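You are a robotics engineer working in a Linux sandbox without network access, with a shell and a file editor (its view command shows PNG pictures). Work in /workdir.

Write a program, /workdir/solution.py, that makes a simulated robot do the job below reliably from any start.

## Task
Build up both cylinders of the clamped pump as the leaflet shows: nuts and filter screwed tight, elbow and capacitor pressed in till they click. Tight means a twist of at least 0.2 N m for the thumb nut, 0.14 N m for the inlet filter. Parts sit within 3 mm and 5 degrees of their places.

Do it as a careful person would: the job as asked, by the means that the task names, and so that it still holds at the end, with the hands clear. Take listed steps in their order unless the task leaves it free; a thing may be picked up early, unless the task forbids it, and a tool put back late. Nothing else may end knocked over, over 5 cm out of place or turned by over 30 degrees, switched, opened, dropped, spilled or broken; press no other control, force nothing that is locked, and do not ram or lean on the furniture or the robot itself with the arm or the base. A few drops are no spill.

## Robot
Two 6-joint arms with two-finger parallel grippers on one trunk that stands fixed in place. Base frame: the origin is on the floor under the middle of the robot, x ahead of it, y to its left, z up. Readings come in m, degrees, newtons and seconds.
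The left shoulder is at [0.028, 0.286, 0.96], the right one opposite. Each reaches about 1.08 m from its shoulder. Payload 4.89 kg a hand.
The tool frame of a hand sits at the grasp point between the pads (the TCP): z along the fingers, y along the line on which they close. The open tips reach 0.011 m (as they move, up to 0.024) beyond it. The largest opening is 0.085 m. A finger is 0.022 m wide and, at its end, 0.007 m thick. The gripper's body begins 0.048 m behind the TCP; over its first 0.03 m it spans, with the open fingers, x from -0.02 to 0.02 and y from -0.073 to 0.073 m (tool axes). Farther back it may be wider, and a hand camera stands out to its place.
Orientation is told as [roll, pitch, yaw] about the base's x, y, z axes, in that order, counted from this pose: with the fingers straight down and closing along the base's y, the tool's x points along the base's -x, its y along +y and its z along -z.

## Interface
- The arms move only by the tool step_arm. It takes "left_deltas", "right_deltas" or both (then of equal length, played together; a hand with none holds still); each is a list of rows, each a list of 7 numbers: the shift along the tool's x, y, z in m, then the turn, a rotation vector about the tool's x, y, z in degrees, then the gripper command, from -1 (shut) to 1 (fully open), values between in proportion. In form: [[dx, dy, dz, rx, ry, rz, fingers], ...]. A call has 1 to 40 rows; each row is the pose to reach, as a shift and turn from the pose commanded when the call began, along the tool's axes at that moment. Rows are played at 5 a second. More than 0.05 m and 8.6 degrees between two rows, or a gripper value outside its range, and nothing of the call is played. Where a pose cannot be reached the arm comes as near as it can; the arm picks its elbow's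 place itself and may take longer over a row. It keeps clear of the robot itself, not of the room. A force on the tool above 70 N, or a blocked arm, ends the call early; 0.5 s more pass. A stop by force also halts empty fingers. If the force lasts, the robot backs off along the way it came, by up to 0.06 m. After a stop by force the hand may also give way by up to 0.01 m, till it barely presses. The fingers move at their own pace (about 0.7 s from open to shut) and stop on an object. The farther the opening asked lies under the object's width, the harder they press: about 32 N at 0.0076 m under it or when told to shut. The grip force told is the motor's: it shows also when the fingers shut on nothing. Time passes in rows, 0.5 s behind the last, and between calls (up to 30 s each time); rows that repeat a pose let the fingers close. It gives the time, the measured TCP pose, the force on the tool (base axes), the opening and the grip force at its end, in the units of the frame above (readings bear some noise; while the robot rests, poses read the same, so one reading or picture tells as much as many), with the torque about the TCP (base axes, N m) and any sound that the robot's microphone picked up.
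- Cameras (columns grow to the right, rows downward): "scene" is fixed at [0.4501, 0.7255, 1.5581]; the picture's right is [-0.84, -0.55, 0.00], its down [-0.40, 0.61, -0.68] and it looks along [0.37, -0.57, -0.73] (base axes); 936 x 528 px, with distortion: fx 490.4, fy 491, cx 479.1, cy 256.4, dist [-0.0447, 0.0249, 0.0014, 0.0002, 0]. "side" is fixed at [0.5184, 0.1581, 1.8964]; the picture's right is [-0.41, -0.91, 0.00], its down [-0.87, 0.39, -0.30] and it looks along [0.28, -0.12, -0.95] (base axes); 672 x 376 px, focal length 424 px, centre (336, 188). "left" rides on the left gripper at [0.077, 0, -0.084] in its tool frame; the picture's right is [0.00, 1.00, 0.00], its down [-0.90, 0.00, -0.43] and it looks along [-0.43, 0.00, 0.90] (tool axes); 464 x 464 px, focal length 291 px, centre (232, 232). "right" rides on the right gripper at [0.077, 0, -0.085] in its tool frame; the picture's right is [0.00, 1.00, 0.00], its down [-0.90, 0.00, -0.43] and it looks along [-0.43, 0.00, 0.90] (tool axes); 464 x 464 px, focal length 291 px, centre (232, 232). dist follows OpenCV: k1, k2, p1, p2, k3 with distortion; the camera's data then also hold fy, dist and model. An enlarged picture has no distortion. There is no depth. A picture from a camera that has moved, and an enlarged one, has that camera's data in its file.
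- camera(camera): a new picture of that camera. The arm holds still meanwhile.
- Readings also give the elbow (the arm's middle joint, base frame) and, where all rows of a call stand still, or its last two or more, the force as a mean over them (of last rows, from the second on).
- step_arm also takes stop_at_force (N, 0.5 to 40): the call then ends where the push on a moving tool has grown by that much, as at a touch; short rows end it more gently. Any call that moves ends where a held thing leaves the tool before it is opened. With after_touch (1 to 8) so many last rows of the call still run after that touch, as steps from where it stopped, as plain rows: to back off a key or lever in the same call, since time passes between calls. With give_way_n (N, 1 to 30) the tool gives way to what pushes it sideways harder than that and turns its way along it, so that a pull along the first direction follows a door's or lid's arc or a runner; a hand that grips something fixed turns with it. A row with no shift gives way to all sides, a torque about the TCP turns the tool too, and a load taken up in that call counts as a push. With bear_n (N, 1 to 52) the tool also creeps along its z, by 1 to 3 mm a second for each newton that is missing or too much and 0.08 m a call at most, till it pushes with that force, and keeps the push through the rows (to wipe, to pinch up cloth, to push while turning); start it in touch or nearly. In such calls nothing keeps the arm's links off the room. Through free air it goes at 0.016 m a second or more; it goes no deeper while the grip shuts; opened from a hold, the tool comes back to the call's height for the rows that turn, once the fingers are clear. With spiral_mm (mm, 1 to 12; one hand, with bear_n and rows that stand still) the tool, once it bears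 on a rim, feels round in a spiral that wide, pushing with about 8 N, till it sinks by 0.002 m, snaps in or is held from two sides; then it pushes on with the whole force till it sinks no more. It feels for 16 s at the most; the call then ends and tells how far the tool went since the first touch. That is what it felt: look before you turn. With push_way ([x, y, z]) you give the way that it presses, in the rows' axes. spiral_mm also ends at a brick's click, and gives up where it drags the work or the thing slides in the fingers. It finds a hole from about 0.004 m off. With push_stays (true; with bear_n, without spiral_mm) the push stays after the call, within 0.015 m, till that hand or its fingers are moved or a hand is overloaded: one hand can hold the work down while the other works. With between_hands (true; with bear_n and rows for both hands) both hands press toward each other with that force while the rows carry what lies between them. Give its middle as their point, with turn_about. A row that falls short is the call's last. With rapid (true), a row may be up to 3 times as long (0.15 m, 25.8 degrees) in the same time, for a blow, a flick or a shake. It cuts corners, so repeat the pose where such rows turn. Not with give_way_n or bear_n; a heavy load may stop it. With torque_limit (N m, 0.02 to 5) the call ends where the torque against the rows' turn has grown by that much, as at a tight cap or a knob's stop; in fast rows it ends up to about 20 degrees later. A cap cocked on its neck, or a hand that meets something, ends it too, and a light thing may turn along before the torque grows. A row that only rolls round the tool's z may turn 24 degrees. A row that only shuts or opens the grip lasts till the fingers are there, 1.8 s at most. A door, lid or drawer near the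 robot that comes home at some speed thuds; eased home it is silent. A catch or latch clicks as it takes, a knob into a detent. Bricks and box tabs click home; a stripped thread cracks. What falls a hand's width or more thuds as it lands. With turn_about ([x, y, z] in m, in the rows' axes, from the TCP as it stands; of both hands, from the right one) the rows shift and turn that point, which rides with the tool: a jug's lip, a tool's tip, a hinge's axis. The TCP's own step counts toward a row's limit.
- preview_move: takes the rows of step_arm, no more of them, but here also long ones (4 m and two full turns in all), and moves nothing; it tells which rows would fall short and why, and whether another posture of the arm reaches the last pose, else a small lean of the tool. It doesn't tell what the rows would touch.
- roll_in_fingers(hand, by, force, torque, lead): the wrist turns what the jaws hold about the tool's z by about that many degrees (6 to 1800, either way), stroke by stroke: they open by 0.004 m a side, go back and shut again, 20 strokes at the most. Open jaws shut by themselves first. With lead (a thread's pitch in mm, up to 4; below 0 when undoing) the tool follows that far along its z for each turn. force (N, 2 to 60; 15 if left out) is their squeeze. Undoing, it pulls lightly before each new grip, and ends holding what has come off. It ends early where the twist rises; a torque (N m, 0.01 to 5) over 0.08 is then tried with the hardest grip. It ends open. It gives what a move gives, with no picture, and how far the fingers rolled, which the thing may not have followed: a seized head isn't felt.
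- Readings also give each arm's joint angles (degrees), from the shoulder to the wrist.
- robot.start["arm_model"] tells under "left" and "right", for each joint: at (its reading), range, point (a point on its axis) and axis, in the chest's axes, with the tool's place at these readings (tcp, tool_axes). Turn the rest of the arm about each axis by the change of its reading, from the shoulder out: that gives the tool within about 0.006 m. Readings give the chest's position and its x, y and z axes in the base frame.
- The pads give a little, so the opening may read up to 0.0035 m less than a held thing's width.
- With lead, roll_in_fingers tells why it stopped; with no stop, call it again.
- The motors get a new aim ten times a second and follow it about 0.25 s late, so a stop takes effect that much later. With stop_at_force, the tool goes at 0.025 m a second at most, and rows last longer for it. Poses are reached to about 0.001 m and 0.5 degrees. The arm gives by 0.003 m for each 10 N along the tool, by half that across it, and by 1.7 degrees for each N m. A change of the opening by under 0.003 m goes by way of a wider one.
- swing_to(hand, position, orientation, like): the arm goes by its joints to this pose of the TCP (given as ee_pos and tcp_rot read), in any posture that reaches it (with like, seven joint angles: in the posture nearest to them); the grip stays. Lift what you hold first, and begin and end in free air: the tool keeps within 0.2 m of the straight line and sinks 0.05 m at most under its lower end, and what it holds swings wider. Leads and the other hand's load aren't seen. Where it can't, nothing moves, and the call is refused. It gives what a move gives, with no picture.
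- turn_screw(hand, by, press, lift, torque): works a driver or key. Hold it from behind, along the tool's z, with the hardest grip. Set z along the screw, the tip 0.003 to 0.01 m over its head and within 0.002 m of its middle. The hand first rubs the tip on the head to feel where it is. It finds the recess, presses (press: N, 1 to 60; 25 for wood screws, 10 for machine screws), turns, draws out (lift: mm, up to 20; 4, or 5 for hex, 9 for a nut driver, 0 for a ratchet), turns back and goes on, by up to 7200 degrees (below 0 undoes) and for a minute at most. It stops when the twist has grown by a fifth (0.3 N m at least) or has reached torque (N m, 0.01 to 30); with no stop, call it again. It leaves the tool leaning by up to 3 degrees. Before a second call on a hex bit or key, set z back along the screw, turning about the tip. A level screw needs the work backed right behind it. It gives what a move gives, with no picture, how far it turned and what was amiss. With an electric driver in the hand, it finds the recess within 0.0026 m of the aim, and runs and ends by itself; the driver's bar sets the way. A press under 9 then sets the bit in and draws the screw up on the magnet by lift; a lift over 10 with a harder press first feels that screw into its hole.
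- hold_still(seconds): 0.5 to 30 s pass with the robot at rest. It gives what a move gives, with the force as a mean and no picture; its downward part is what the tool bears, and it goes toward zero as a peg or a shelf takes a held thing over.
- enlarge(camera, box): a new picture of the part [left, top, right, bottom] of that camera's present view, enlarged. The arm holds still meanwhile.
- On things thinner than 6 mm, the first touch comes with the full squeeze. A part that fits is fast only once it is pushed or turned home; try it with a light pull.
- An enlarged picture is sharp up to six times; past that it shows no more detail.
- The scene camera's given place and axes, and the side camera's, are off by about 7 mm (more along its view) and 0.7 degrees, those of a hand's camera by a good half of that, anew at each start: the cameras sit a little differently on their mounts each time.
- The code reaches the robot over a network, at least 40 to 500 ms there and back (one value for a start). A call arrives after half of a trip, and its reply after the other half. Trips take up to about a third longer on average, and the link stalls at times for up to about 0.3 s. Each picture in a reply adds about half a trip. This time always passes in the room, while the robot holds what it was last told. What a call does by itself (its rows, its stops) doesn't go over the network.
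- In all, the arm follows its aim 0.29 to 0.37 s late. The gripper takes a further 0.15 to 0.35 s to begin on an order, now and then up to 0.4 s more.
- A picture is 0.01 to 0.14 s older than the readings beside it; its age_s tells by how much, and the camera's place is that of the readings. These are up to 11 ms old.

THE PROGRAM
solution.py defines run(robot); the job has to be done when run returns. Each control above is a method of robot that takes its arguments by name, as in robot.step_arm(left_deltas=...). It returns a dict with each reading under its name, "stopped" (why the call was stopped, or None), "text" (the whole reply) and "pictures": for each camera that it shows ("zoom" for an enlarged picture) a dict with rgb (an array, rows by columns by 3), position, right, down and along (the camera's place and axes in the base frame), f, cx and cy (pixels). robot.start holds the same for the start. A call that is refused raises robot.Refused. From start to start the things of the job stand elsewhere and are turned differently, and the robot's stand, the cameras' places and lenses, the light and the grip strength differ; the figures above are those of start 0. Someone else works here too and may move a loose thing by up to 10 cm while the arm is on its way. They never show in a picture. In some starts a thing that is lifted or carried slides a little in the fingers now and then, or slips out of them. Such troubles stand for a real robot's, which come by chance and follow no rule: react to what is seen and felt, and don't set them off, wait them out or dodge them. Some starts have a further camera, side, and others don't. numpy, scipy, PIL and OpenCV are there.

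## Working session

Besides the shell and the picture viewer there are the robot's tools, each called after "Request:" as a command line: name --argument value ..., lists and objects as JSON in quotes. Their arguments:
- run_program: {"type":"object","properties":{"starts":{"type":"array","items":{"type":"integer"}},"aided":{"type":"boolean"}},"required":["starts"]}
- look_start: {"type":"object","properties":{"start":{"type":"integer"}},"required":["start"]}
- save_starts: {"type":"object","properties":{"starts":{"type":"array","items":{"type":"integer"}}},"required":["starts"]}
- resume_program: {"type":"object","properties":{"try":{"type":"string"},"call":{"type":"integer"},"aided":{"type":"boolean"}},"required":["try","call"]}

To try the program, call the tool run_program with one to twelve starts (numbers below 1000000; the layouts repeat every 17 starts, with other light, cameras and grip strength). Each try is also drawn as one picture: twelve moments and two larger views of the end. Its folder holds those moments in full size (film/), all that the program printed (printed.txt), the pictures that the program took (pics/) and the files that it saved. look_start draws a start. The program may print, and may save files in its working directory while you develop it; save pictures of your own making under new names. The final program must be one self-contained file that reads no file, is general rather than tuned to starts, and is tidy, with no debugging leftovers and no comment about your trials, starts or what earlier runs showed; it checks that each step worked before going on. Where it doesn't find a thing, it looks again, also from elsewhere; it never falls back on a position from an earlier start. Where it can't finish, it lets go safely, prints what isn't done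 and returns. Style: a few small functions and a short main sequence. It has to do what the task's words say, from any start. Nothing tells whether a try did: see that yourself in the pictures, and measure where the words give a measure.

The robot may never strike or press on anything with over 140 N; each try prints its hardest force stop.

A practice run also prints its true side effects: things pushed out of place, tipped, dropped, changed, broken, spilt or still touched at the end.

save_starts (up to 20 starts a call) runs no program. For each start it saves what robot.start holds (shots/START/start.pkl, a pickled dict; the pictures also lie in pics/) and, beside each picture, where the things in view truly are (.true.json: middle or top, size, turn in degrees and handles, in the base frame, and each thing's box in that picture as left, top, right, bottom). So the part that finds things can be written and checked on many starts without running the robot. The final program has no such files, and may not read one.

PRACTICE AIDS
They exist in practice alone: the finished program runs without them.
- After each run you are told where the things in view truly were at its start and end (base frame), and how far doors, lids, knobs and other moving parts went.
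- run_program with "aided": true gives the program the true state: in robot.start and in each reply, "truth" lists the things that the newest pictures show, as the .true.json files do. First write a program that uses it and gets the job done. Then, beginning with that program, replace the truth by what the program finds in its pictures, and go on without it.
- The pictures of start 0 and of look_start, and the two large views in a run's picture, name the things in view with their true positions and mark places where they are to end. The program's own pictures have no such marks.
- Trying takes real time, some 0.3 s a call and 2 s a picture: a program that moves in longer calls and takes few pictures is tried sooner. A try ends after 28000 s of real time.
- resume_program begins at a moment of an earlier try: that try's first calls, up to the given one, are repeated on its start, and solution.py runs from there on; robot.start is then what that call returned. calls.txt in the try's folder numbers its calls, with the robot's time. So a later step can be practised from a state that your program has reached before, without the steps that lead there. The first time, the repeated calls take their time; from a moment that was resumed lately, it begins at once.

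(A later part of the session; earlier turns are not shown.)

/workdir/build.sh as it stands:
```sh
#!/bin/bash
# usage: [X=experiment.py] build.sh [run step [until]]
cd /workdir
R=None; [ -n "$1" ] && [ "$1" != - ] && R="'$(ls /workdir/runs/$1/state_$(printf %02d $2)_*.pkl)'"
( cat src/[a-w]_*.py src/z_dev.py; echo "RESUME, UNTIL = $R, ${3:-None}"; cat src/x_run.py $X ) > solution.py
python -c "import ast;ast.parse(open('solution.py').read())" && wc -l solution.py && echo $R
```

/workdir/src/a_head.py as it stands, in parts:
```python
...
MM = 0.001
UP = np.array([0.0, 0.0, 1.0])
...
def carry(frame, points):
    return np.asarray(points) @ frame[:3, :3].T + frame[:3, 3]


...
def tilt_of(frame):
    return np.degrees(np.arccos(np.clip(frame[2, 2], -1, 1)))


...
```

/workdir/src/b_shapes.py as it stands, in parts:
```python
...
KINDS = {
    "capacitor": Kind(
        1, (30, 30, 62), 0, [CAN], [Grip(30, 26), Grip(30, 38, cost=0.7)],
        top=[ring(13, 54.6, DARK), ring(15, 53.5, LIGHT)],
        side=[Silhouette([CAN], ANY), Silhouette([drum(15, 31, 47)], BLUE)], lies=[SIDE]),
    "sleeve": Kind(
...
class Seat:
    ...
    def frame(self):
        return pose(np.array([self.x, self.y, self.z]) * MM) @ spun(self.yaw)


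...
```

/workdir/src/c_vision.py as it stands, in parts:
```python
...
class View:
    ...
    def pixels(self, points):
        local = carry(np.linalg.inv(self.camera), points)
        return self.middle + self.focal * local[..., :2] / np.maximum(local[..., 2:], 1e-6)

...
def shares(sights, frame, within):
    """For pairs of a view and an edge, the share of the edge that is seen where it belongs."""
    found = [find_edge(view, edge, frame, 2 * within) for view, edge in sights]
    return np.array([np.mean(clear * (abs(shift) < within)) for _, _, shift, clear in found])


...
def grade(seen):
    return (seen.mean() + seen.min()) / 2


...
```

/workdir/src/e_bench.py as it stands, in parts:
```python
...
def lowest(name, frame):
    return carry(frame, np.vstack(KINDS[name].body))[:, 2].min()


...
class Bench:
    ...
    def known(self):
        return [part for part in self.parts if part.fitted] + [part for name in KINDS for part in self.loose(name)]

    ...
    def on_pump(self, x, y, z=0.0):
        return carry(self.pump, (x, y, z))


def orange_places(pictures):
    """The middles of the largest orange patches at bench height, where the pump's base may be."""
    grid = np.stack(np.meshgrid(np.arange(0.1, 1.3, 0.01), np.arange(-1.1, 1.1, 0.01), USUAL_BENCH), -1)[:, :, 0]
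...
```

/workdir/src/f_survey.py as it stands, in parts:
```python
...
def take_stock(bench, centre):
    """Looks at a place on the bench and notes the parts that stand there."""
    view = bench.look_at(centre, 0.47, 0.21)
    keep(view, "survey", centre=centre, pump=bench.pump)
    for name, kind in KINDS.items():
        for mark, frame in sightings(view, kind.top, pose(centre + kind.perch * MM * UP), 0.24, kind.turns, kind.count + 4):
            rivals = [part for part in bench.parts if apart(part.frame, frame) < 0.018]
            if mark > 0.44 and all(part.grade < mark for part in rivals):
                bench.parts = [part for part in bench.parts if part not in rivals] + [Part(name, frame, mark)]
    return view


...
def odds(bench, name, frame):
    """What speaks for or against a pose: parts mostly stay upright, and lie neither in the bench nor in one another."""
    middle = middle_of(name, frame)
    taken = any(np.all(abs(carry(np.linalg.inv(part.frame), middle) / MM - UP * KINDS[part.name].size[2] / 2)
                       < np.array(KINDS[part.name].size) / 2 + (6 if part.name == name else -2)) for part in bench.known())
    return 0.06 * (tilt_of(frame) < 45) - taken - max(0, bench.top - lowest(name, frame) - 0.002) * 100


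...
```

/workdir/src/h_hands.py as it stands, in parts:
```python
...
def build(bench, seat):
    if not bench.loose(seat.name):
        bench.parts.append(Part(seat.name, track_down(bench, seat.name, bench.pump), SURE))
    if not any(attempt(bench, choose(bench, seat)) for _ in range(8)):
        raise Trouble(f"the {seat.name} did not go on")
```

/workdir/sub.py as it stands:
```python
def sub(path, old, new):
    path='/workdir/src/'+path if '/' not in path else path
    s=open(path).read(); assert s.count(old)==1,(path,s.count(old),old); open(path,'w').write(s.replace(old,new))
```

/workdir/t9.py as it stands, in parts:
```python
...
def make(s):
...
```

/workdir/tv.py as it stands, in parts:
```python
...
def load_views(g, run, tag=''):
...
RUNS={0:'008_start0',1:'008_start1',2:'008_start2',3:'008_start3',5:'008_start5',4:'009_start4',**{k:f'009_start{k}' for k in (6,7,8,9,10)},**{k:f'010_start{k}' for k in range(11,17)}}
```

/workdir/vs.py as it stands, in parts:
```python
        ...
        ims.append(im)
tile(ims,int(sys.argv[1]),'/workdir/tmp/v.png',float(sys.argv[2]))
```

```bash
cd /workdir && sed -i 's/choose(bench, seat)) for _ in range(8))/choose(bench, seat)) for _ in range(12))/' src/h_hands.py && ./build.sh - && cat t9.py t10.py pm.py nt.sh tr.sh && ls tmp | head -50
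```

```text
1673 solution.py
None
from tv import *
import os
g=load_src('a_head.py','b_shapes.py','c_vision.py','d_arm.py','e_bench.py','f_survey.py','g_plan.py')
g['note']=g['keep']=g['near_truth']=lambda *a,**k:None
globals().update({k:v for k,v in g.items() if not k.startswith('__')})
cv2.setNumThreads(1)
class R: pass
def make(s):
    r=R(); r.start=pickle.load(open(f'shots/{s}/start.pkl','rb'))
    b=Bench(r); vs=load_views(g,RUNS[s],'survey'); b.pump=vs[0].info['pump']; b.scenery=pump_solid(b.pump)
    f=f'tmp/parts{s}.pkl'
    if os.path.exists(f): b.parts=[Part(*p) for p in pickle.load(open(f,'rb'))]
    else:
        for v in vs:
            b.look_at=lambda *a,**k:v
            take_stock(b,v.info['centre'])
        del b.look_at
        pickle.dump([(p.name,p.frame,p.grade) for p in b.parts],open(f,'wb'))
    chart(b,vs)
    return b
def one(s):
    b=make(s)
    weak=[(p.name,round(p.grade,2)) for p in b.known() if p.grade<0.8]
    extra=[(p.name,round(p.grade,2)) for p in b.parts if p not in b.known() and p.grade>0.6]
    return s,len(b.known()),weak,extra
if __name__=='__main__':
    from multiprocessing import Pool
    with Pool(2) as p:
        for s,n,w,e in p.imap(one,range(17)): print(s,n,w,'extra',e,flush=True)
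from t9 import *
def seq(s):
    b=make(s); out=[]; t=time.time()
    def do(pl,tag=''):
        room=Room(b,pl.part); b.busy=[pl.arm]
        lean=180-tilt_of(pl.start@pl.hold.tool)
        pl.arm.aim=pl.start@pl.hold.tool; pl.arm.gap=pl.hold.width
        t1=time.time(); way=room.route(pl.arm,np.linalg.inv(pl.hold.tool),pl.end@pl.hold.tool,0.015); t1=time.time()-t1
        up=(way[0]-pl.arm.aim)[:3,3]*1e3; dn=(way[-1]-pl.end@pl.hold.tool)[:3,3]*1e3
        odd=False
        if pl.cost>2.5 or lean>25 or pl.stop or odd: out.append('%s%s%s %s c%.1f t%d w%d%s'%(tag,pl.part.name,'*' if pl.stop else '',pl.arm.name[0],pl.cost,round(lean),pl.hold.width*1e3,' up%s dn%s'%(up.round(),dn.round()) if odd else ''))
        pl.part.frame=pl.end; pl.part.fitted=not pl.stop
    for part,seat in walled_in(b): do(to_bench(b,part,seat),'EARLY ')
    for seat in LEAFLET:
        for _ in range(3):
            try: pl=choose(b,seat)
            except Trouble as e: out.append('!!'+str(e)); break
            do(pl)
            if not pl.stop: break
    return s,out,time.time()-t
if __name__=='__main__':
    from multiprocessing import Pool
    with Pool(2) as p:
        for s,o,t in p.imap(seq,[int(a) for a in sys.argv[1:]] or range(17)): print(s,'%ds'%t,'; '.join(o),flush=True)
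from tv import *
import glob
g=load_src('a_head.py','b_shapes.py','c_vision.py','d_arm.py','e_bench.py','f_survey.py','g_plan.py','h_hands.py')
g['note']=g['keep']=g['near_truth']=lambda *a,**k:None
globals().update({k:v for k,v in g.items() if not k.startswith('__')})
np.set_printoptions(suppress=True,linewidth=200,precision=2)
class B:
    top=0.72
    def known(s): return []
K=KINDS['pipe']
def pieces(r=5.75,bar=34.25,bend=14,leg=51.5,c0=10,c1=14,cr=7.3,sr=5,n=3):
    hoops=[carry(pose(np.array([0,leg-bend,bar-bend])*MM,(-a,0,0)),tube(r,0,0,bend)) for a in np.linspace(0,90,n+1)]
    end=[np.vstack(p) for p in zip(hoops,hoops[1:])]+[drum(r,c1,bar-bend,at=(0,leg))]
    feet=[drum(cr,c0,c1,at=(0,leg)),drum(sr,0,c0,at=(0,leg))]
    m=lambda L:L+[p*(1,-1,1) for p in L]
    return [tube(r,bend-leg,leg-bend,bar)]+m(end),m(feet)

def one(f): return load_views(g,f.split('/')[-3],f.split('/')[-1][:-4])[0]
L,T,H=pickle.load(open('tmp/pipe.pkl','rb'))
lies=[([one(x) for x in fs],f) for fs,f in L]; tops=[(one(x),f) for x,f in T]; hands=[(one(x),f,t) for x,f,t in H]
#!/bin/bash
# compact notes of a run: nt.sh RUN [tail]
grep "^#" runs/$1/log.txt | grep -v "^# view" | sed 's/np.float64//g; s/, / /g; s/^# //' | cut -c1-170 | tail -n ${2:-1000}
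#!/bin/bash
# the attempts of a run that met trouble, and the ones right after: tr.sh RUN
./nt.sh $1 | awk '/^PLAN/{if(bad||after)printf "%s",buf; after=bad; bad=0; buf=""} /TROUBLE|^examine|GAVE|DROP/{bad=1} !/^at|^guess|^turns/{sub(/ \(\(0\.[0-4][0-9]*\) .*/,""); buf=buf substr($0,1,125) "\n"} END{if(bad||after)printf "%s",buf}'
a.png
an1.py
b.png
cal0_left.npy
det.pkl
det_old.pkl
elbow.png
exp1.py
exp2.py
ims.pkl
maps.png
mem.log
parts0.pkl
parts1.pkl
parts10.pkl
parts11.pkl
parts12.pkl
parts13.pkl
parts14.pkl
parts15.pkl
parts16.pkl
parts2.pkl
parts3.pkl
parts4.pkl
parts5.pkl
parts6.pkl
parts7.pkl
parts8.pkl
parts9.pkl
pipe.pkl
pipe.png
pistons.png
s.png
s14.png
s6.png
v.png
v1.png
v2.png
weak.png
x_drop.py
```

```bash
cd /workdir && export OMP_NUM_THREADS=1 && rm tmp/parts*.pkl && time timeout 570 python t9.py
```

```text
0 20 [] extra [('reed', np.float64(0.62))]
1 20 [] extra [('reed', np.float64(0.66))]
2 20 [] extra [('reed', np.float64(0.62)), ('reed', np.float64(0.61)), ('reed', np.float64(0.63))]
3 20 [] extra [('reed', np.float64(0.71))]
4 20 [] extra [('reed', np.float64(0.69)), ('reed', np.float64(0.61)), ('reed', np.float64(0.61))]
5 20 [] extra [('reed', np.float64(0.76))]
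6 20 [] extra [('reed', np.float64(0.73)), ('reed', np.float64(0.63))]
7 20 [] extra []
8 20 [] extra [('reed', np.float64(0.72)), ('reed', np.float64(0.63))]
9 20 [] extra [('reed', np.float64(0.76))]
10 20 [('pipe', np.float64(0.56))] extra []
11 20 [] extra [('elbow', np.float64(0.61))]
12 20 [] extra [('reed', np.float64(0.68))]
13 20 [('elbow', np.float64(0.77))] extra [('reed', np.float64(0.64)), ('reed', np.float64(0.63)), ('reed', np.float64(0.6)), ('reed', np.float64(0.71))]
14 20 [] extra [('reed', np.float64(0.64)), ('reed', np.float64(0.63)), ('reed', np.float64(0.72))]
15 20 [('elbow', np.float64(0.68))] extra [('reed', np.float64(0.74)), ('reed', np.float64(0.7))]
16 20 [('sleeve', np.float64(0.58))] extra [('reed', np.float64(0.65)), ('reed', np.float64(0.61))]
real	6m21.425s
user	11m41.522s
sys	0m9.811s
```

```bash
cd /workdir && export OMP_NUM_THREADS=1 && cat tv.py vs.py | head -70; cat > t37.py <<'E'
from t9 import *
tiles=[]
for s in range(17):
    b=make(s)
    vs=load_views(g,RUNS[s],'survey')
    rs=sorted([p for p in b.parts if p.name=='reed'],key=lambda p:-p.grade)
    print(s,[(round(p.grade,2),carry(np.linalg.inv(b.pump),p.frame[:3,3]).round(2).tolist()) for p in rs[:4]])
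    for p in rs[1:3]:
        best=max(vs,key=lambda v: grade(shares([(v,e) for e in KINDS['reed'].top],p.frame,0.001)))
        c=best.pixels(p.frame[:3,3]).astype(int)
        im=cv2.copyMakeBorder(best.rgb,50,50,50,50,cv2.BORDER_CONSTANT)[c[1]:c[1]+100,c[0]:c[0]+100]
        im=cv2.resize(im,(200,200),interpolation=cv2.INTER_CUBIC)
        cv2.putText(im,'%d %.2f'%(s,p.grade),(2,14),0,0.5,(255,255,0))
        tiles.append(im)
while len(tiles)%8: tiles.append(tiles[0]*0)
cv2.imwrite('tmp/v.png',np.vstack([np.hstack(tiles[i:i+8]) for i in range(0,len(tiles),8)])[...,::-1])
E
python t37.py
```

```text
import numpy as np, cv2, pickle, sys, time, importlib.util
def load_src(*names):
    g={}
    exec(''.join(open('/workdir/src/'+n).read() for n in names), g); return g
def draw(g, view, items, scale=1):
    im=cv2.resize(view.rgb,None,fx=scale,fy=scale,interpolation=cv2.INTER_CUBIC)
    for label,edges,frame in items:
        for e in edges:
            pts,_=g['outline'](view,e,frame)
            for u in (view.pixels(pts)+0.5)*scale-0.5: cv2.circle(im,(int(u[0]*16),int(u[1]*16)),14,(255,0,255),-1,cv2.LINE_AA,4)
        u=view.pixels(frame[:3,3])*scale
        if label: cv2.putText(im,label,(int(np.clip(u[0]-60,0,im.shape[1]-200)),int(np.clip(u[1]-20,12,im.shape[0]-5))),0,0.45,(255,255,0),1,cv2.LINE_AA)
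    return im
def tile(ims,cols,out,scale=1):
    ims=list(ims)
    while len(ims)%cols: ims.append(ims[0]*0)
    ims=[cv2.resize(i,(464,464)) if i.shape[:2]!=(464,464) else i for i in ims]
    im=np.vstack([np.hstack(ims[i:i+cols]) for i in range(0,len(ims),cols)])[...,::-1]
    if scale!=1: im=cv2.resize(im,None,fx=scale,fy=scale,interpolation=cv2.INTER_AREA)
    cv2.imwrite(out,im)
def load_views(g, run, tag=''):
    import glob
    out=[]
    for f in sorted(glob.glob(f'/workdir/runs/{run}/views/*{tag}*.pkl')):
        d=pickle.load(open(f,'rb'))
        rgb=cv2.imdecode(d['png'],1)
        v=g['View'](dict(rgb=rgb,f=d['f'],cx=d['middle'][0]+0.5,cy=d['middle'][1]+0.5),d['camera'])
        v.info=d; v.file=f
        out.append(v)
    return out
RUNS={0:'008_start0',1:'008_start1',2:'008_start2',3:'008_start3',5:'008_start5',4:'009_start4',**{k:f'009_start{k}' for k in (6,7,8,9,10)},**{k:f'010_start{k}' for k in range(11,17)}}
from tv import *
# usage: vs.py cols scale run:num,num ...
g=load_src('a_head.py','b_shapes.py','c_vision.py')
ims=[]
for a in sys.argv[3:]:
    run,nums=a.split(':')
    for n in nums.split(','):
        raw=n.endswith('x'); n=n.rstrip('x')
        import glob
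        f=glob.glob(f'runs/{run}/views/{int(n):03d}_*')[0].split('/')[-1][:-4]
        v=[v for v in load_views(g,run,f) ][0]
        found=[(m,fr) for m,fr in v.info.get('found',[]) if fr is not None]
        im=draw(g,v,[] if raw else [('',g['edges_of'](v.info['name'],fr,v),fr) for m,fr in found])
        if im.shape[0]!=464: im=cv2.resize(im[:,200:728],(464,464))
        cv2.putText(im,run[-7:]+' '+f+''.join(' %.2f'%m for m,_ in found),(3,14),0,0.5,(255,255,0),1,cv2.LINE_AA)
        ims.append(im)
tile(ims,int(sys.argv[1]),'/workdir/tmp/v.png',float(sys.argv[2]))
0 [(np.float64(1.0), [0.09, 0.31, 0.02]), (np.float64(1.0), [0.09, -0.29, 0.02]), (np.float64(0.62), [0.34, 0.14, 0.02]), (np.float64(0.55), [0.04, -0.04, 0.02])]
1 [(np.float64(1.0), [0.11, 0.3, 0.02]), (np.float64(1.0), [0.1, -0.29, 0.02]), (np.float64(0.66), [0.02, -0.09, 0.02]), (np.float64(0.59), [-0.02, -0.09, 0.02])]
2 [(np.float64(1.0), [0.1, 0.3, 0.02]), (np.float64(1.0), [0.07, -0.3, 0.02]), (np.float64(0.63), [0.02, -0.09, 0.02]), (np.float64(0.62), [0.02, 0.09, 0.02])]
3 [(np.float64(1.0), [0.09, -0.29, 0.02]), (np.float64(0.93), [0.06, 0.27, 0.02]), (np.float64(0.71), [0.0, -0.09, 0.02]), (np.float64(0.54), [-0.04, 0.07, 0.02])]
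4 [(np.float64(1.0), [0.1, 0.29, 0.02]), (np.float64(1.0), [0.09, -0.29, 0.02]), (np.float64(0.69), [0.02, 0.09, 0.02]), (np.float64(0.61), [0.31, 0.15, 0.02])]
5 [(np.float64(1.0), [0.07, 0.3, 0.02]), (np.float64(1.0), [0.08, -0.29, 0.02]), (np.float64(0.76), [0.02, 0.09, 0.02]), (np.float64(0.58), [0.26, 0.18, 0.02])]
6 [(np.float64(1.0), [0.03, -0.31, 0.02]), (np.float64(0.99), [0.09, 0.27, 0.02]), (np.float64(0.73), [-0.03, -0.09, 0.02]), (np.float64(0.63), [0.02, -0.09, 0.02])]
7 [(np.float64(1.0), [0.1, 0.29, 0.02]), (np.float64(1.0), [0.06, -0.34, 0.02]), (np.float64(0.55), [0.27, 0.12, 0.02]), (np.float64(0.54), [-0.09, -0.02, 0.02])]
8 [(np.float64(1.0), [0.09, 0.32, 0.02]), (np.float64(1.0), [0.09, -0.3, 0.02]), (np.float64(0.72), [0.01, 0.09, 0.02]), (np.float64(0.63), [0.02, -0.05, 0.02])]
9 [(np.float64(1.0), [0.08, 0.29, 0.02]), (np.float64(1.0), [0.09, -0.29, 0.02]), (np.float64(0.76), [0.02, 0.09, 0.02]), (np.float64(0.59), [0.3, 0.18, 0.02])]
10 [(np.float64(1.0), [0.08, -0.34, 0.02]), (np.float64(0.99), [0.08, 0.28, 0.02]), (np.float64(0.54), [0.27, 0.15, 0.02]), (np.float64(0.54), [0.26, 0.17, 0.02])]
11 [(np.float64(1.0), [0.09, 0.29, 0.02]), (np.float64(1.0), [0.09, -0.31, 0.02]), (np.float64(0.52), [0.24, 0.18, 0.02]), (np.float64(0.52), [-0.09, -0.02, 0.02])]
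12 [(np.float64(1.0), [0.09, 0.31, 0.02]), (np.float64(1.0), [0.08, -0.29, 0.02]), (np.float64(0.68), [0.03, -0.02, 0.02]), (np.float64(0.58), [0.31, 0.17, 0.02])]
13 [(np.float64(1.0), [0.1, 0.28, 0.02]), (np.float64(1.0), [0.02, -0.34, 0.02]), (np.float64(0.71), [0.01, -0.09, 0.02]), (np.float64(0.64), [0.0, 0.09, 0.02])]
14 [(np.float64(1.0), [0.08, 0.29, 0.02]), (np.float64(1.0), [0.1, -0.3, 0.02]), (np.float64(0.72), [-0.0, -0.09, 0.02]), (np.float64(0.64), [0.0, 0.09, 0.02])]
15 [(np.float64(1.0), [0.1, 0.29, 0.02]), (np.float64(1.0), [0.05, -0.29, 0.02]), (np.float64(0.74), [0.0, 0.09, 0.02]), (np.float64(0.7), [0.01, -0.09, 0.02])]
16 [(np.float64(1.0), [0.11, 0.31, 0.02]), (np.float64(0.95), [0.08, -0.28, 0.02]), (np.float64(0.65), [0.01, 0.09, 0.02]), (np.float64(0.61), [0.01, -0.09, 0.02])]
```

```bash
cd /workdir && export OMP_NUM_THREADS=1 && python - <<'E'
from sub import sub
sub('src/f_survey.py','''            if mark > 0.44 and all(part.grade < mark for part in rivals):''','''            if mark > 0.44 and all(part.grade < mark for part in rivals) and not bench.in_pump(frame[:3, 3]):''')
sub('src/e_bench.py','''        return carry(self.pump, (x, y, z))
''','''        return carry(self.pump, (x, y, z))

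    def in_pump(self, point):
        return np.all(abs(carry(np.linalg.inv(self.pump), point)) < (0.043, 0.105, 0.095))
''')
sub('src/f_survey.py','''    taken = any(np.all(abs(carry(np.linalg.inv(part.frame), middle) / MM - UP * KINDS[part.name].size[2] / 2)
                       < np.array(KINDS[part.name].size) / 2 + (6 if part.name == name else -2)) for part in bench.known())
    return 0.06 * (tilt_of(frame) < 45) - taken - max(0, bench.top - lowest(name, frame) - 0.002) * 100''','''    taken = any(np.all(abs(carry(np.linalg.inv(part.frame), middle) / MM - UP * KINDS[part.name].size[2] / 2)
                       < np.array(KINDS[part.name].size) / 2 + (6 if part.name == name else -2)) for part in bench.known())
    return 0.06 * (tilt_of(frame) < 45) - (taken or bench.in_pump(middle)) - max(0, bench.top - lowest(name, frame) - 0.002) * 100''')
E
time timeout 570 python t10.py
```

```text
0 75s sleeve r c5.0 t0 w50; pipe r c5.3 t30 w11
1 48s 
2 45s 
3 47s sleeve r c2.6 t15 w50; filter* l c5.6 t7 w32; pipe r c3.8 t25 w11
4 49s nut* r c4.9 t15 w25; filter* l c5.5 t15 w32; pipe r c4.1 t20 w11
5 77s EARLY nut* r c9.3 t37 w25; sleeve l c3.3 t15 w50; nut r c2.6 t0 w25; nut* l c12.6 t53 w25; filter* l c12.7 t53 w32
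6 53s nut l c4.2 t0 w25
7 54s inlet head l c4.0 t0 w56; pipe r c3.0 t30 w11
8 43s 
9 65s nut* r c9.2 t8 w25
10 62s nut* l c7.1 t30 w25; elbow r c5.8 t23 w16; filter* r c7.0 t30 w32; pipe r c5.8 t39 w11
11 47s pipe r c4.3 t21 w11
12 63s EARLY filter* r c6.5 t15 w32; EARLY nut* r c8.4 t37 w25; EARLY elbow* l c9.2 t15 w16; pipe r c4.3 t31 w11
13 47s nut* r c5.3 t15 w25
14 59s EARLY elbow* r c9.7 t38 w16; sleeve r c2.8 t15 w50; reed l c4.5 t30 w14; gasket l c3.1 t30 w56; nut r c2.9 t0 w25; pipe r c5.7 t33 w11
15 65s EARLY nut* r c9.3 t7 w25; reed l c4.5 t30 w14; gasket l c3.1 t30 w56; nut r c2.6 t0 w25; nut* l c5.2 t15 w25; filter r c4.6 t0 w32; pipe r c4.0 t20 w11
16 86s EARLY nut* r c8.9 t15 w25; sleeve* r c6.8 t30 w50; gasket r c2.8 t30 w56; nut* r c4.3 t8 w25
real	8m53.010s
user	15m41.660s
sys	0m46.480s
```

View /workdir/start0/pics/000_scene.png

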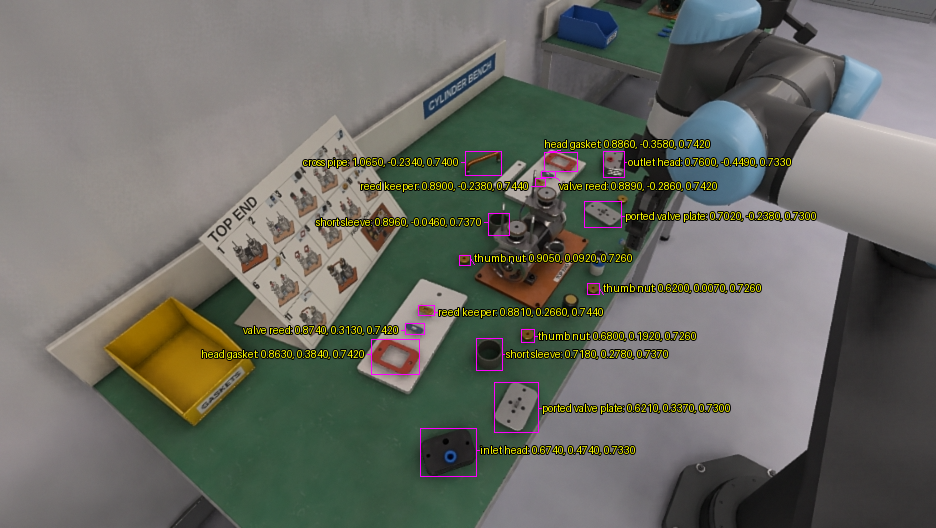

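```bash
cd /workdir && ./build.sh - && cp -r src old/src_027
```

```text
1676 solution.py
None
```

Request:
run_program --starts '[17,22,29,33]' --aided true

```text
start 17: the program ran to its end; ended at 2076 s after 644 calls; force stops 0; side effects: none; picture: runs/027_start17/film.png
truly, at the start (base frame, m): short sleeve middle [0.718, 0.278, 0.737], turned 160.0 degrees; ported valve plate middle [0.621, 0.336, 0.73], turned 6.0 degrees; valve reed middle [0.874, 0.313, 0.742], turned -82.0 degrees; reed keeper middle [0.881, 0.265, 0.744], turned -82.0 degrees; head gasket middle [0.863, 0.384, 0.742], turned -82.0 degrees; inlet head middle [0.674, 0.474, 0.733], turned -38.0 degrees; short sleeve middle [0.896, -0.046, 0.737], turned -1.0 degrees; ported valve plate middle [0.702, -0.238, 0.73], turned -103.0 degrees; valve reed middle [0.889, -0.286, 0.742], turned -92.0 degrees; reed keeper middle [0.89, -0.238, 0.744], turned -92.0 degrees; head gasket middle [0.886, -0.358, 0.742], turned -92.0 degrees; outlet head middle [0.76, -0.45, 0.733], turned 22.0 degrees; cross pipe middle [1.064, -0.234, 0.74], turned -114.0 degrees; thumb nut middle [0.68, 0.192, 0.726], turned 63.0 degrees; thumb nut middle [0.905, 0.091, 0.726], turned -86.0 degrees; thumb nut middle [0.62, 0.007, 0.726], turned -75.0 degrees
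truly, at the end (base frame, m): short sleeve middle [0.79, 0.066, 0.859], turned 145.0 degrees; ported valve plate middle [0.79, -0.066, 0.886], turned 90.0 degrees; valve reed middle [0.79, 0.065, 0.887], turned -91.0 degrees; reed keeper middle [0.789, -0.065, 0.891], turned -90.0 degrees; head gasket middle [0.79, 0.065, 0.887], turned -90.0 degrees; inlet head middle [0.789, 0.066, 0.901], turned -90.0 degrees; short sleeve middle [0.791, -0.066, 0.859], turned -136.0 degrees; ported valve plate middle [0.79, 0.065, 0.886], turned 90.0 degrees; valve reed middle [0.79, -0.065, 0.887], turned -90.0 degrees; reed keeper middle [0.79, 0.065, 0.891], turned -90.0 degrees; head gasket middle [0.79, -0.066, 0.887], turned -90.0 degrees; outlet head middle [0.79, -0.066, 0.901], turned -90.0 degrees; cross pipe middle [0.79, 0.0, 0.92], turned -90.0 degrees; thumb nut middle [0.756, 0.065, 0.916], turned 63.0 degrees; thumb nut middle [0.824, 0.065, 0.916], turned -104.0 degrees; thumb nut middle [0.824, -0.066, 0.916], turned -106.0 degrees
trying again: the plate did not come up with the hand
trying again: the nut is no longer under the hand
trying again: the right arm did not arrive (stopped in row 19 (right hand): the held thing left the tool; the commanded pose is now the measured one)

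start 22: the program ran to its end; ended at 651 s after 244 calls; force stops 0; side effects: none; picture: runs/027_start22/film.png
truly, at the start (base frame, m): short sleeve middle [0.738, 0.336, 0.737], turned -67.0 degrees; ported valve plate middle [0.64, -0.022, 0.73], turned 174.0 degrees; valve reed middle [0.86, 0.2, 0.742], turned -97.0 degrees; reed keeper middle [0.854, 0.153, 0.744], turned -97.0 degrees; head gasket middle [0.868, 0.272, 0.742], turned -97.0 degrees; inlet head middle [0.711, 0.096, 0.733], turned -29.0 degrees; short sleeve middle [0.689, -0.273, 0.737], turned 31.0 degrees; ported valve plate middle [0.732, -0.564, 0.73], turned -80.0 degrees; valve reed middle [0.875, -0.388, 0.742], turned -90.0 degrees; reed keeper middle [0.875, -0.34, 0.744], turned -90.0 degrees; head gasket middle [0.875, -0.46, 0.742], turned -90.0 degrees; outlet head middle [0.695, -0.382, 0.733], turned -7.0 degrees; cross pipe middle [0.783, -0.423, 0.74], turned 82.0 degrees; thumb nut middle [0.893, 0.021, 0.726], turned -169.0 degrees; thumb nut middle [0.666, -0.143, 0.726], turned -178.0 degrees; thumb nut middle [0.983, -0.065, 0.726], turned 126.0 degrees
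truly, at the end (base frame, m): short sleeve middle [0.79, -0.166, 0.859], turned -82.0 degrees; ported valve plate middle [0.789, -0.034, 0.886], turned -89.0 degrees; valve reed middle [0.86, 0.2, 0.742], turned -97.0 degrees; reed keeper middle [0.854, 0.153, 0.744], turned -97.0 degrees; head gasket middle [0.868, 0.272, 0.742], turned -97.0 degrees; inlet head middle [0.711, 0.096, 0.733], turned -29.0 degrees; short sleeve middle [0.79, -0.035, 0.859], turned 46.0 degrees; ported valve plate middle [0.774, -0.222, 0.738], turned 90.0 degrees; valve reed middle [0.875, -0.388, 0.742], turned -90.0 degrees; reed keeper middle [0.875, -0.34, 0.744], turned -90.0 degrees; head gasket middle [0.875, -0.46, 0.742], turned -90.0 degrees; outlet head middle [0.695, -0.382, 0.733], turned -7.0 degrees; cross pipe middle [0.783, -0.423, 0.74], turned 82.0 degrees; thumb nut middle [0.893, 0.021, 0.726], turned -169.0 degrees; thumb nut middle [0.666, -0.143, 0.726], turned -178.0 degrees; thumb nut middle [0.807, -0.693, 0.726], turned 21.0 degrees
trying again: the right arm did not arrive (stopped in row 8 (right hand): the held thing left the tool; the commanded pose is now the measured one)
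no plate can be got at; not put on: plate, reed, reed, keeper, keeper, gasket, gasket, inlet head, outlet head, nut, nut, nut, nut, elbow, filter, pipe

start 29: the program ran to its end; ended at 1929 s after 606 calls; force stops 0; side effects: none; picture: runs/027_start29/film.png
truly, at the start (base frame, m): short sleeve middle [0.617, 0.226, 0.737], turned -6.0 degrees; ported valve plate middle [0.793, 0.467, 0.73], turned 133.0 degrees; valve reed middle [0.881, 0.26, 0.742], turned -97.0 degrees; reed keeper middle [0.875, 0.212, 0.744], turned -97.0 degrees; head gasket middle [0.891, 0.331, 0.742], turned -97.0 degrees; inlet head middle [0.694, 0.304, 0.733], turned 174.0 degrees; short sleeve middle [0.637, -0.223, 0.737], turned 175.0 degrees; ported valve plate middle [0.746, -0.287, 0.73], turned -167.0 degrees; valve reed middle [0.871, -0.34, 0.742], turned -87.0 degrees; reed keeper middle [0.868, -0.292, 0.744], turned -87.0 degrees; head gasket middle [0.875, -0.412, 0.742], turned -87.0 degrees; outlet head middle [0.68, -0.511, 0.733], turned 15.0 degrees; cross pipe middle [1.056, -0.261, 0.74], turned -120.0 degrees; thumb nut middle [0.721, 0.187, 0.726], turned -140.0 degrees; thumb nut middle [0.936, -0.013, 0.726], turned -31.0 degrees; thumb nut middle [0.632, -0.05, 0.726], turned 47.0 degrees
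truly, at the end (base frame, m): short sleeve middle [0.791, 0.015, 0.859], turned -36.0 degrees; ported valve plate middle [0.79, -0.116, 0.886], turned 90.0 degrees; valve reed middle [0.79, 0.016, 0.887], turned -90.0 degrees; reed keeper middle [0.79, -0.115, 0.891], turned -90.0 degrees; head gasket middle [0.789, 0.016, 0.887], turned -90.0 degrees; inlet head middle [0.79, 0.016, 0.901], turned -90.0 degrees; short sleeve middle [0.79, -0.116, 0.859], turned -170.0 degrees; ported valve plate middle [0.789, 0.015, 0.886], turned -90.0 degrees; valve reed middle [0.791, -0.116, 0.887], turned -90.0 degrees; reed keeper middle [0.79, 0.016, 0.891], turned -90.0 degrees; head gasket middle [0.791, -0.116, 0.887], turned -90.0 degrees; outlet head middle [0.79, -0.116, 0.901], turned -90.0 degrees; cross pipe middle [1.056, -0.261, 0.74], turned -120.0 degrees; thumb nut middle [0.756, 0.015, 0.916], turned -151.0 degrees; thumb nut middle [0.824, -0.116, 0.916], turned -153.0 degrees; thumb nut middle [0.824, 0.015, 0.916], turned 20.0 degrees
trying again: the elbow is not where it was
no elbow can be got at; not put on: elbow, filter, pipe

start 33: the program ran to its end; ended at 2103 s after 618 calls; force stops 0; side effects: none; picture: runs/027_start33/film.png
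truly, at the start (base frame, m): short sleeve middle [0.669, 0.115, 0.737], turned 29.0 degrees; ported valve plate middle [0.667, 0.019, 0.73], turned 178.0 degrees; valve reed middle [0.851, 0.111, 0.742], turned -87.0 degrees; reed keeper middle [0.854, 0.063, 0.744], turned -87.0 degrees; head gasket middle [0.848, 0.183, 0.742], turned -87.0 degrees; inlet head middle [0.605, 0.209, 0.733], turned 105.0 degrees; short sleeve middle [1.069, -0.398, 0.737], turned 86.0 degrees; ported valve plate middle [0.657, -0.678, 0.73], turned 53.0 degrees; valve reed middle [0.817, -0.481, 0.742], turned -90.0 degrees; reed keeper middle [0.817, -0.433, 0.744], turned -90.0 degrees; head gasket middle [0.817, -0.553, 0.742], turned -90.0 degrees; outlet head middle [0.647, -0.51, 0.733], turned -169.0 degrees; cross pipe middle [0.932, -0.264, 0.74], turned -119.0 degrees; thumb nut middle [0.69, 0.245, 0.726], turned 20.0 degrees; thumb nut middle [0.818, -0.093, 0.726], turned -25.0 degrees; thumb nut middle [0.71, -0.407, 0.726], turned 105.0 degrees
truly, at the end (base frame, m): short sleeve middle [0.74, -0.134, 0.859], turned 14.0 degrees; ported valve plate middle [0.739, -0.134, 0.886], turned 90.0 degrees; valve reed middle [0.739, -0.265, 0.887], turned -91.0 degrees; reed keeper middle [0.739, -0.266, 0.891], turned -91.0 degrees; head gasket middle [0.74, -0.265, 0.887], turned -90.0 degrees; inlet head middle [0.74, -0.135, 0.901], turned -90.0 degrees; short sleeve middle [0.74, -0.266, 0.859], turned 96.0 degrees; ported valve plate middle [0.74, -0.265, 0.886], turned 90.0 degrees; valve reed middle [0.739, -0.135, 0.887], turned -90.0 degrees; reed keeper middle [0.739, -0.135, 0.891], turned -90.0 degrees; head gasket middle [0.739, -0.134, 0.887], turned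 -90.0 degrees; outlet head middle [0.74, -0.265, 0.901], turned -90.0 degrees; cross pipe middle [0.741, -0.201, 0.92], turned -90.0 degrees; thumb nut middle [0.706, -0.266, 0.916], turned -28.0 degrees; thumb nut middle [0.774, -0.266, 0.916], turned -64.0 degrees; thumb nut middle [0.706, -0.134, 0.916], turned 136.0 degrees
trying again: the sleeve is no longer under the hand
```

```bash
cd /workdir; for r in 17 22 29 33; do echo "== $r"; ./tr.sh 027_start$r; done
```

```text
== 17
PLAN plate right 0.5 seat lean 0 0 [0.703 -0.238 0.72] tilt 0 0 353.5
find plate ((0.91) [-0.9 -0.2 0.0] (0.0))
near [1.0 1.0 1.0]
TROUBLE the plate did not come up with the hand
done TRUE [1 0 0] t0
still [0.02 0.0 0.05] [0.0 0.5 -0.0 -0.0 0.0 0.5]
examine plate 0.9942 [0.7015 -0.2383 0.7197] tilt 0.0002 low -0.0004 TRUE [1 0 1] t0
PLAN plate right 0.9 seat lean 0 0 [0.701 -0.238 0.72] tilt 0 0 384.6
find plate ((0.99) [0.1 -0.2 -0.0] (-0.0))
near [1.0 1.0 1.0]
in hand plate 0.9659 [-0.1 -0.1 -0.1 0.2 0.0 0.0] TRUE [-1 0 0] t0
in hand plate 0.9288 [0.0 -0.0 0.0 0.1 0.0 0.0] TRUE [0 -1 1] t0
done TRUE [0 1 0] t0
still [0.88 0.75 1.0] [-0.6 -0.5 0.2 0.1 0.0 0.1]
PLAN nut left 0.4 seat lean 0 0 [0.619 0.008 0.72] tilt 0 0 1055.5
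find nut ((1.0) [0.4 -0.6 0.1] (-0.0))
near [0.0 0.0]
TROUBLE the nut is no longer under the hand
done TRUE [-7 -60 0] t0
still [0.0 0.0] [0.0 0.0 0.0 0.0 -0.0 0.0]
examine nut 0.2743 [0.6177 -0.0388 0.7201] tilt 0.0 low 0.0 TRUE [-5 -14 0] t0
examine nut 1.0957 [0.6126 -0.0528 0.7201] tilt 0.0 low -0.0 TRUE [0 0 0] t0
PLAN nut left 0.4 seat lean 0 0 [0.68 0.192 0.72] tilt 0 0 1089.2
find nut ((0.98) [0.5 -0.5 0.1] (-0.0))
near [1.0 1.0]
in hand nut 0.8647 [0.1 -0.2 -0.0 -0.0 0.0 -0.0] TRUE [1 0 0] t1
in hand nut 0.8542 [0.0 -0.0 -0.0 0.1 0.0 0.0] TRUE [0 0 0] t1
done TRUE [0 0 0] t0
still [1.0 0.75] [-0.4 0.3 0.1 -0.0 -0.0 -0.0]
PLAN elbow right 0.8 seat lean 7 8 [0.601 -0.145 0.72] tilt 0 0 1712.8
find elbow ((0.72) [0.0 -0.1 -0.0] (0.1))
near [1.0 0.69]
in hand elbow 0.5466 [-0.0 -0.3 0.0 -0.6 0.0 0.0] 
TROUBLE the right arm did not arrive (stopped in row 19 (right hand): the held thing left the tool; the commanded pose is now
done 
still [0.16 0.36] [-1.0 -1.9 0.0 0.0 -0.0 1.2]
examine elbow 0.2383 [0.7523 -0.1161 0.7201] tilt 0.0 low -0.0 
examine elbow 0.7704 [0.6937 -0.1887 0.7279] tilt 90.0 low 0.0 
PLAN elbow right 10.7 seat lean 7 82 [0.694 -0.189 0.728] tilt 90 0 1791.7
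find elbow ((0.77) [-0.3 0.4 -0.0] (-0.0))
near [0.73 1.0]
in hand elbow 0.6845 [0.1 -0.0 -0.1 0.7 0.0 -0.0] 
in hand elbow 0.6582 [0.0 -0.0 -0.1 0.6 0.1 -0.0] 
done 
still [0.34 0.55] [-0.3 0.8 0.0 -0.1 0.0 -0.7]
examine elbow 0.8427 [0.79 -0.0807 0.9051] tilt 0.0002 low 0.185 
PLAN filter left 0.5 seat lean 0 0 [0.638 0.092 0.72] tilt 0 0 1298.6
find filter ((0.98) [1.1 -0.5 0.0] (-0.0))
near [1.0 1.0]
in hand filter 0.8223 [0.2 -0.1 -0.1 0.1 -0.0 0.0] 
in hand filter 0.7274 [-0.1 0.0 -0.0 -0.0 -0.0 0.0] 
done 
still [1.0 0.46] [-0.6 0.3 0.0 -0.1 -0.1 -0.0]
== 22
PLAN sleeve right 0.6 seat lean 0 0 [0.69 -0.273 0.72] tilt 0 0 253.0
find sleeve ((1.0) [-0.8 -0.0 -0.0] (-0.0))
near [1.0 1.0]
in hand sleeve 0.8994 [-0.1 -0.5 -0.1 -0.3 -0.0 0.0] TRUE [1 0 1] t0
in hand sleeve 0.7715 [-0.0 0.1 -0.1 -0.0 0.0 0.0] TRUE [1 0 1] t0
TROUBLE once the sleeve did not go down
in hand sleeve 0.7378 [0.0 0.4 -5.2 -0.2 0.0 -0.0] TRUE [1 1 1] t0
in hand sleeve 0.7202 [-0.0 0.1 -0.0 0.0 -0.0 0.0] TRUE [0 0 1] t0
done TRUE [0 0 0] t0
still [0.67 0.81] [0.3 -0.5 -0.1 -0.1 0.0 0.0]
PLAN sleeve left 3.3 seat lean 15 15 [0.738 0.337 0.72] tilt 0 0 108.4
find sleeve ((0.99) [0.0 -0.8 -0.0] (-0.0))
near [1.0 1.0]
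in hand sleeve 0.8255 [0.1 -0.4 -0.2 -0.4 0.0 0.0] TRUE [1 0 0] t0
in hand sleeve 0.8308 [0.1 0.1 -0.1 -0.0 -0.0 -0.0] TRUE [1 0 1] t0
done TRUE [0 0 0] t0
still [0.78 0.84] [0.4 0.2 -0.1 -0.0 -0.0 -0.0]
PLAN plate right 0.8 seat lean 0 0 [0.733 -0.563 0.72] tilt 0 0 335.1
find plate ((0.98) [-0.9 -0.6 0.0] (0.0))
near [1.0 1.0 1.0]
in hand plate 0.9041 [-0.1 -0.6 -0.1 -0.1 -0.0 -0.1] TRUE [1 0 1] t0
TROUBLE the right arm did not arrive (stopped in row 8 (right hand): the held thing left the tool; the commanded pose is now 
done TRUE [-14 -44 9] t140
still [0.2 0.14 0.03] [1.3 -0.4 0.0 0.0 0.0 -0.1]
examine plate 0.4802 [0.774 -0.2284 0.7462] tilt 143.2959 low 0.0013 TRUE [0 1 -1] t140
examine plate 0.2836 [0.8574 -0.2447 0.7628] tilt 90.0003 low -0.0 TRUE [-83 32 -25] t140
examine plate 0.4787 [0.7648 -0.1063 0.8318] tilt 89.9998 low 0.0691 TRUE [15 72 54] t0
examine plate 0.4811 [0.7609 -0.1017 0.8858] tilt 90.0001 low 0.1231 TRUE [38 68 0] t0
examine plate 0.3582 [0.7476 -0.0603 0.9075] tilt 90.0 low 0.1448 TRUE [51 27 -22] t0
examine plate 0.3046 [0.7218 -0.073 0.7628] tilt 90.0 low -0.0 TRUE [75 34 123] t0
examine plate 0.411 [0.6937 -0.1045 0.7645] tilt 90.0003 low 0.0017 TRUE [71 -118 -26] t140
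examine plate 0.6842 [0.7741 -0.2286 0.7452] tilt 138.9376 low -0.0006 TRUE [0 0 0] t140
GAVE UP no plate can be got at
END 4 444.4 650.5
== 29
PLAN elbow left 9.1 STOP lean 15 15 [0.932 0.031 0.72] tilt 0 0 125.3
find elbow
still [0.0 0.0] [0.0 -0.0 0.0 -0.0 -0.0 -0.0]
TROUBLE the elbow is not where it was
done 
still [0.0 0.0] [0.0 -0.0 0.0 -0.0 -0.0 0.0]
examine elbow 0.1914 [0.9963 0.0212 0.7202] tilt 0.0 low 0.0 
examine elbow 0.7081 [1.0184 0.0123 0.7509] tilt 179.9999 low -0.0 
examine elbow 0.6612 [1.0183 0.0123 0.7509] tilt 179.9999 low -0.0 
PLAN capacitor right 1.2 seat lean 15 15 [0.989 -0.166 0.72] tilt 0 0 264.1
find capacitor ((0.96) [0.4 0.8 -0.0] (-0.0))
near [0.98 0.84]
in hand capacitor 0.7213 [-0.1 0.5 0.2 0.6 -0.1 -0.0] 
in hand capacitor 0.6351 [0.0 0.1 0.0 0.1 0.0 -0.0] 
done 
still [1.0 0.97] [0.2 -0.1 -0.2 -0.2 -0.0 0.0]
PLAN nut right 0.5 seat lean 0 0 [0.671 -0.394 0.72] tilt 0 0 1697.8
find nut ((0.95) [0.6 1.1 0.1] (-0.0))
near [1.0 1.0]
in hand nut 0.8229 [-0.0 -0.1 -0.0 -0.1 -0.0 -0.0] TRUE [152 277 147] t0
in hand nut 0.8125 [0.0 -0.0 -0.0 -0.0 0.0 0.0] TRUE [66 0 -22] t0
done TRUE [68 0 0] t0
still [1.0 1.0] [-0.0 -0.1 0.1 0.0 -0.0 0.0]
GAVE UP no elbow can be got at
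END 17 1481.9 1928.9
== 33
PLAN sleeve right 0.6 seat lean 0 0 [0.573 -0.39 0.72] tilt 0 0 387.9
find sleeve ((0.97) [-1.4 1.4 -0.2] (-0.0))
near [0.08 0.01]
TROUBLE the sleeve is no longer under the hand
done TRUE [81 7 0] t0
still [0.0 0.0] [-0.0 0.0 0.0 -0.0 0.0 -0.0]
examine sleeve 0.1307 [0.5243 -0.3807 0.745] tilt 90.0 low 0.0 TRUE [146 -1 -8] t0
examine sleeve 1.12 [0.6536 -0.3823 0.72] tilt 0.0 low 0.0 TRUE [-1 0 0] t0
PLAN sleeve right 0.5 seat lean 0 0 [0.654 -0.382 0.72] tilt 0 0 421.4
find sleeve ((1.0) [0.0 0.3 -0.2] (-0.0))
near [1.0 1.0]
in hand sleeve 0.6749 [-0.3 -0.2 -0.1 -0.7 -0.1 0.0] TRUE [0 -1 0] t0
in hand sleeve 0.8418 [-0.1 0.1 -0.1 0.1 -0.0 -0.0] TRUE [0 -1 1] t1
done TRUE [-1 0 0] t0
still [0.61 0.88] [0.5 -0.4 -0.2 -0.1 0.0 -0.0]
```

```bash
cd /workdir && ls runs/027_start29/views | sed -n 18,45p | tr '\n' ' '; echo; ls runs/027_start22/views | tail -n 32 | tr '\n' ' '; ./nt.sh 027_start29 | head -50
```

```text
018_survey.pkl 019_survey.pkl 020_survey.pkl 021_spot_filter.pkl 022_near_filter.pkl 023_hand_filter.pkl 024_hand_filter.pkl 025_done_filter.pkl 026_spot_nut.pkl 027_near_nut.pkl 028_hand_nut.pkl 029_hand_nut.pkl 030_done_nut.pkl 031_spot_elbow.pkl 032_trouble.pkl 033_done_elbow.pkl 034_examine_elbow.pkl 035_examine_elbow.pkl 036_track_elbow.pkl 037_examine_elbow.pkl 038_examine_elbow.pkl 039_track_elbow.pkl 040_examine_elbow.pkl 041_examine_elbow.pkl 042_spot_capacitor.pkl 043_near_capacitor.pkl 044_hand_capacitor.pkl 045_hand_capacitor.pkl 
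041_hand_sleeve.pkl 042_hand_sleeve.pkl 043_done_sleeve.pkl 044_spot_plate.pkl 045_near_plate.pkl 046_hand_plate.pkl 047_hand_plate.pkl 048_done_plate.pkl 049_spot_plate.pkl 050_near_plate.pkl 051_hand_plate.pkl 052_trouble.pkl 053_done_plate.pkl 054_examine_plate.pkl 055_examine_plate.pkl 056_track_plate.pkl 057_examine_plate.pkl 058_examine_plate.pkl 059_track_plate.pkl 060_examine_plate.pkl 061_examine_plate.pkl 062_examine_plate.pkl 063_examine_plate.pkl 064_examine_plate.pkl 065_examine_plate.pkl 066_track_plate.pkl 067_examine_plate.pkl 068_examine_plate.pkl 069_examine_plate.pkl 070_examine_plate.pkl 071_examine_plate.pkl 072_examine_plate.pkl touch [-0.9305 0.3172 -2.3561]
calibrate right 6 rms 0.1442 max 0.4756 [-3.8902 5.543 5.5792 0.5738 0.2349 -0.5267 3.4091 0.6394 -0.2611]
calibrate left 6 rms 0.0937 max 0.236 [-4.6831 -2.2107 3.8486 -0.0381 0.1349 0.2349 3.415 0.6752 -0.1992]
pump [0.7899 -0.0503 0.7202] -0.0694
known 20
PLAN filter right 6.4 STOP lean 15 15 [0.977 -0.1 0.72] tilt 0 0 149.2
find filter ((0.91) [-0.1 0.3 -0.0] (-0.0))
near [1.0 1.0]
in hand filter 0.6276 [0.0 0.2 0.0 0.6 -0.1 0.0] 
in hand filter 0.5968 [0.0 0.1 0.0 0.3 -0.0 -0.0] 
done 
still [0.89 0.95] [1.8 -1.0 -0.0 0.1 0.0 0.0]
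PLAN nut right 8.3 STOP lean 37 38 [0.937 -0.013 0.72] tilt 0 0 216.8
find nut ((0.95) [-0.5 1.0 0.0] (-0.0)) ((0.19) [10.2 -10.0 -0.0] (-0.0))
near [1.0 1.0]
in hand nut 0.8942 [0.1 -0.4 -0.3 0.1 -0.0 -0.0] TRUE [0 0 0] t0
in hand nut 0.7666 [-0.1 0.0 0.0 -0.6 -0.0 -0.0] TRUE [0 0 0] t0
done TRUE [0 -1 0] t0
still [1.0 1.0] [0.8 -0.4 0.1 0.1 0.0 0.0]
PLAN elbow left 9.1 STOP lean 15 15 [0.932 0.031 0.72] tilt 0 0 125.3
find elbow
still [0.0 0.0] [0.0 -0.0 0.0 -0.0 -0.0 -0.0]
TROUBLE the elbow is not where it was
done 
still [0.0 0.0] [0.0 -0.0 0.0 -0.0 -0.0 0.0]
examine elbow 0.1914 [0.9963 0.0212 0.7202] tilt 0.0 low 0.0 
guess elbow 0.7335 [1.0162 0.012 0.7509] tilt 180.0
examine elbow 0.7081 [1.0184 0.0123 0.7509] tilt 179.9999 low -0.0 
guess elbow 0.708 [1.0111 0.0154 0.7689] tilt 180.0
guess elbow 0.6669 [1.0127 0.0138 0.7202] tilt 0.0
guess elbow 0.8043 [1.0184 0.0122 0.7509] tilt 180.0
guess elbow 0.7965 [1.0145 0.0161 0.7689] tilt 180.0
guess elbow 0.6922 [1.0107 0.018 0.7382] tilt 0.0
examine elbow 0.6612 [1.0183 0.0123 0.7509] tilt 179.9999 low -0.0 
PLAN capacitor right 1.2 seat lean 15 15 [0.989 -0.166 0.72] tilt 0 0 264.1
find capacitor ((0.96) [0.4 0.8 -0.0] (-0.0))
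near [0.98 0.84]
in hand capacitor 0.7213 [-0.1 0.5 0.2 0.6 -0.1 -0.0] 
in hand capacitor 0.6351 [0.0 0.1 0.0 0.1 0.0 -0.0] 
at [0.2 -0.9 86.8 -0.1 0.1 0.0] [1.0 0.2 -0.4] []
at [0.8 1.0 20.1 0.3 0.0 -0.0] [0.5 -0.1 -0.2] []
at [1.0 0.4 17.4 0.4 0.0 -0.0] [0.8 0.5 -0.6] []
at [-0.2 1.3 -0.7 0.5 0.1 0.0] [1.41 0.95 3.03] ['snap']
done 
still [1.0 0.97] [0.2 -0.1 -0.2 -0.2 -0.0 0.0]
PLAN sleeve right 0.7 seat lean 0 0 [0.616 0.226 0.72] tilt 0 0 420.6
find sleeve ((0.95) [0.4 0.5 -0.2] (-0.0))
near [0.97 1.0]
in hand sleeve 0.7779 [-0.1 -0.5 -0.1 -0.3 -0.1 0.0] TRUE [0 0 0] t0
in hand sleeve 0.7049 [0.2 -0.2 -0.1 -0.3 0.0 0.0] TRUE [0 0 0] t0
```

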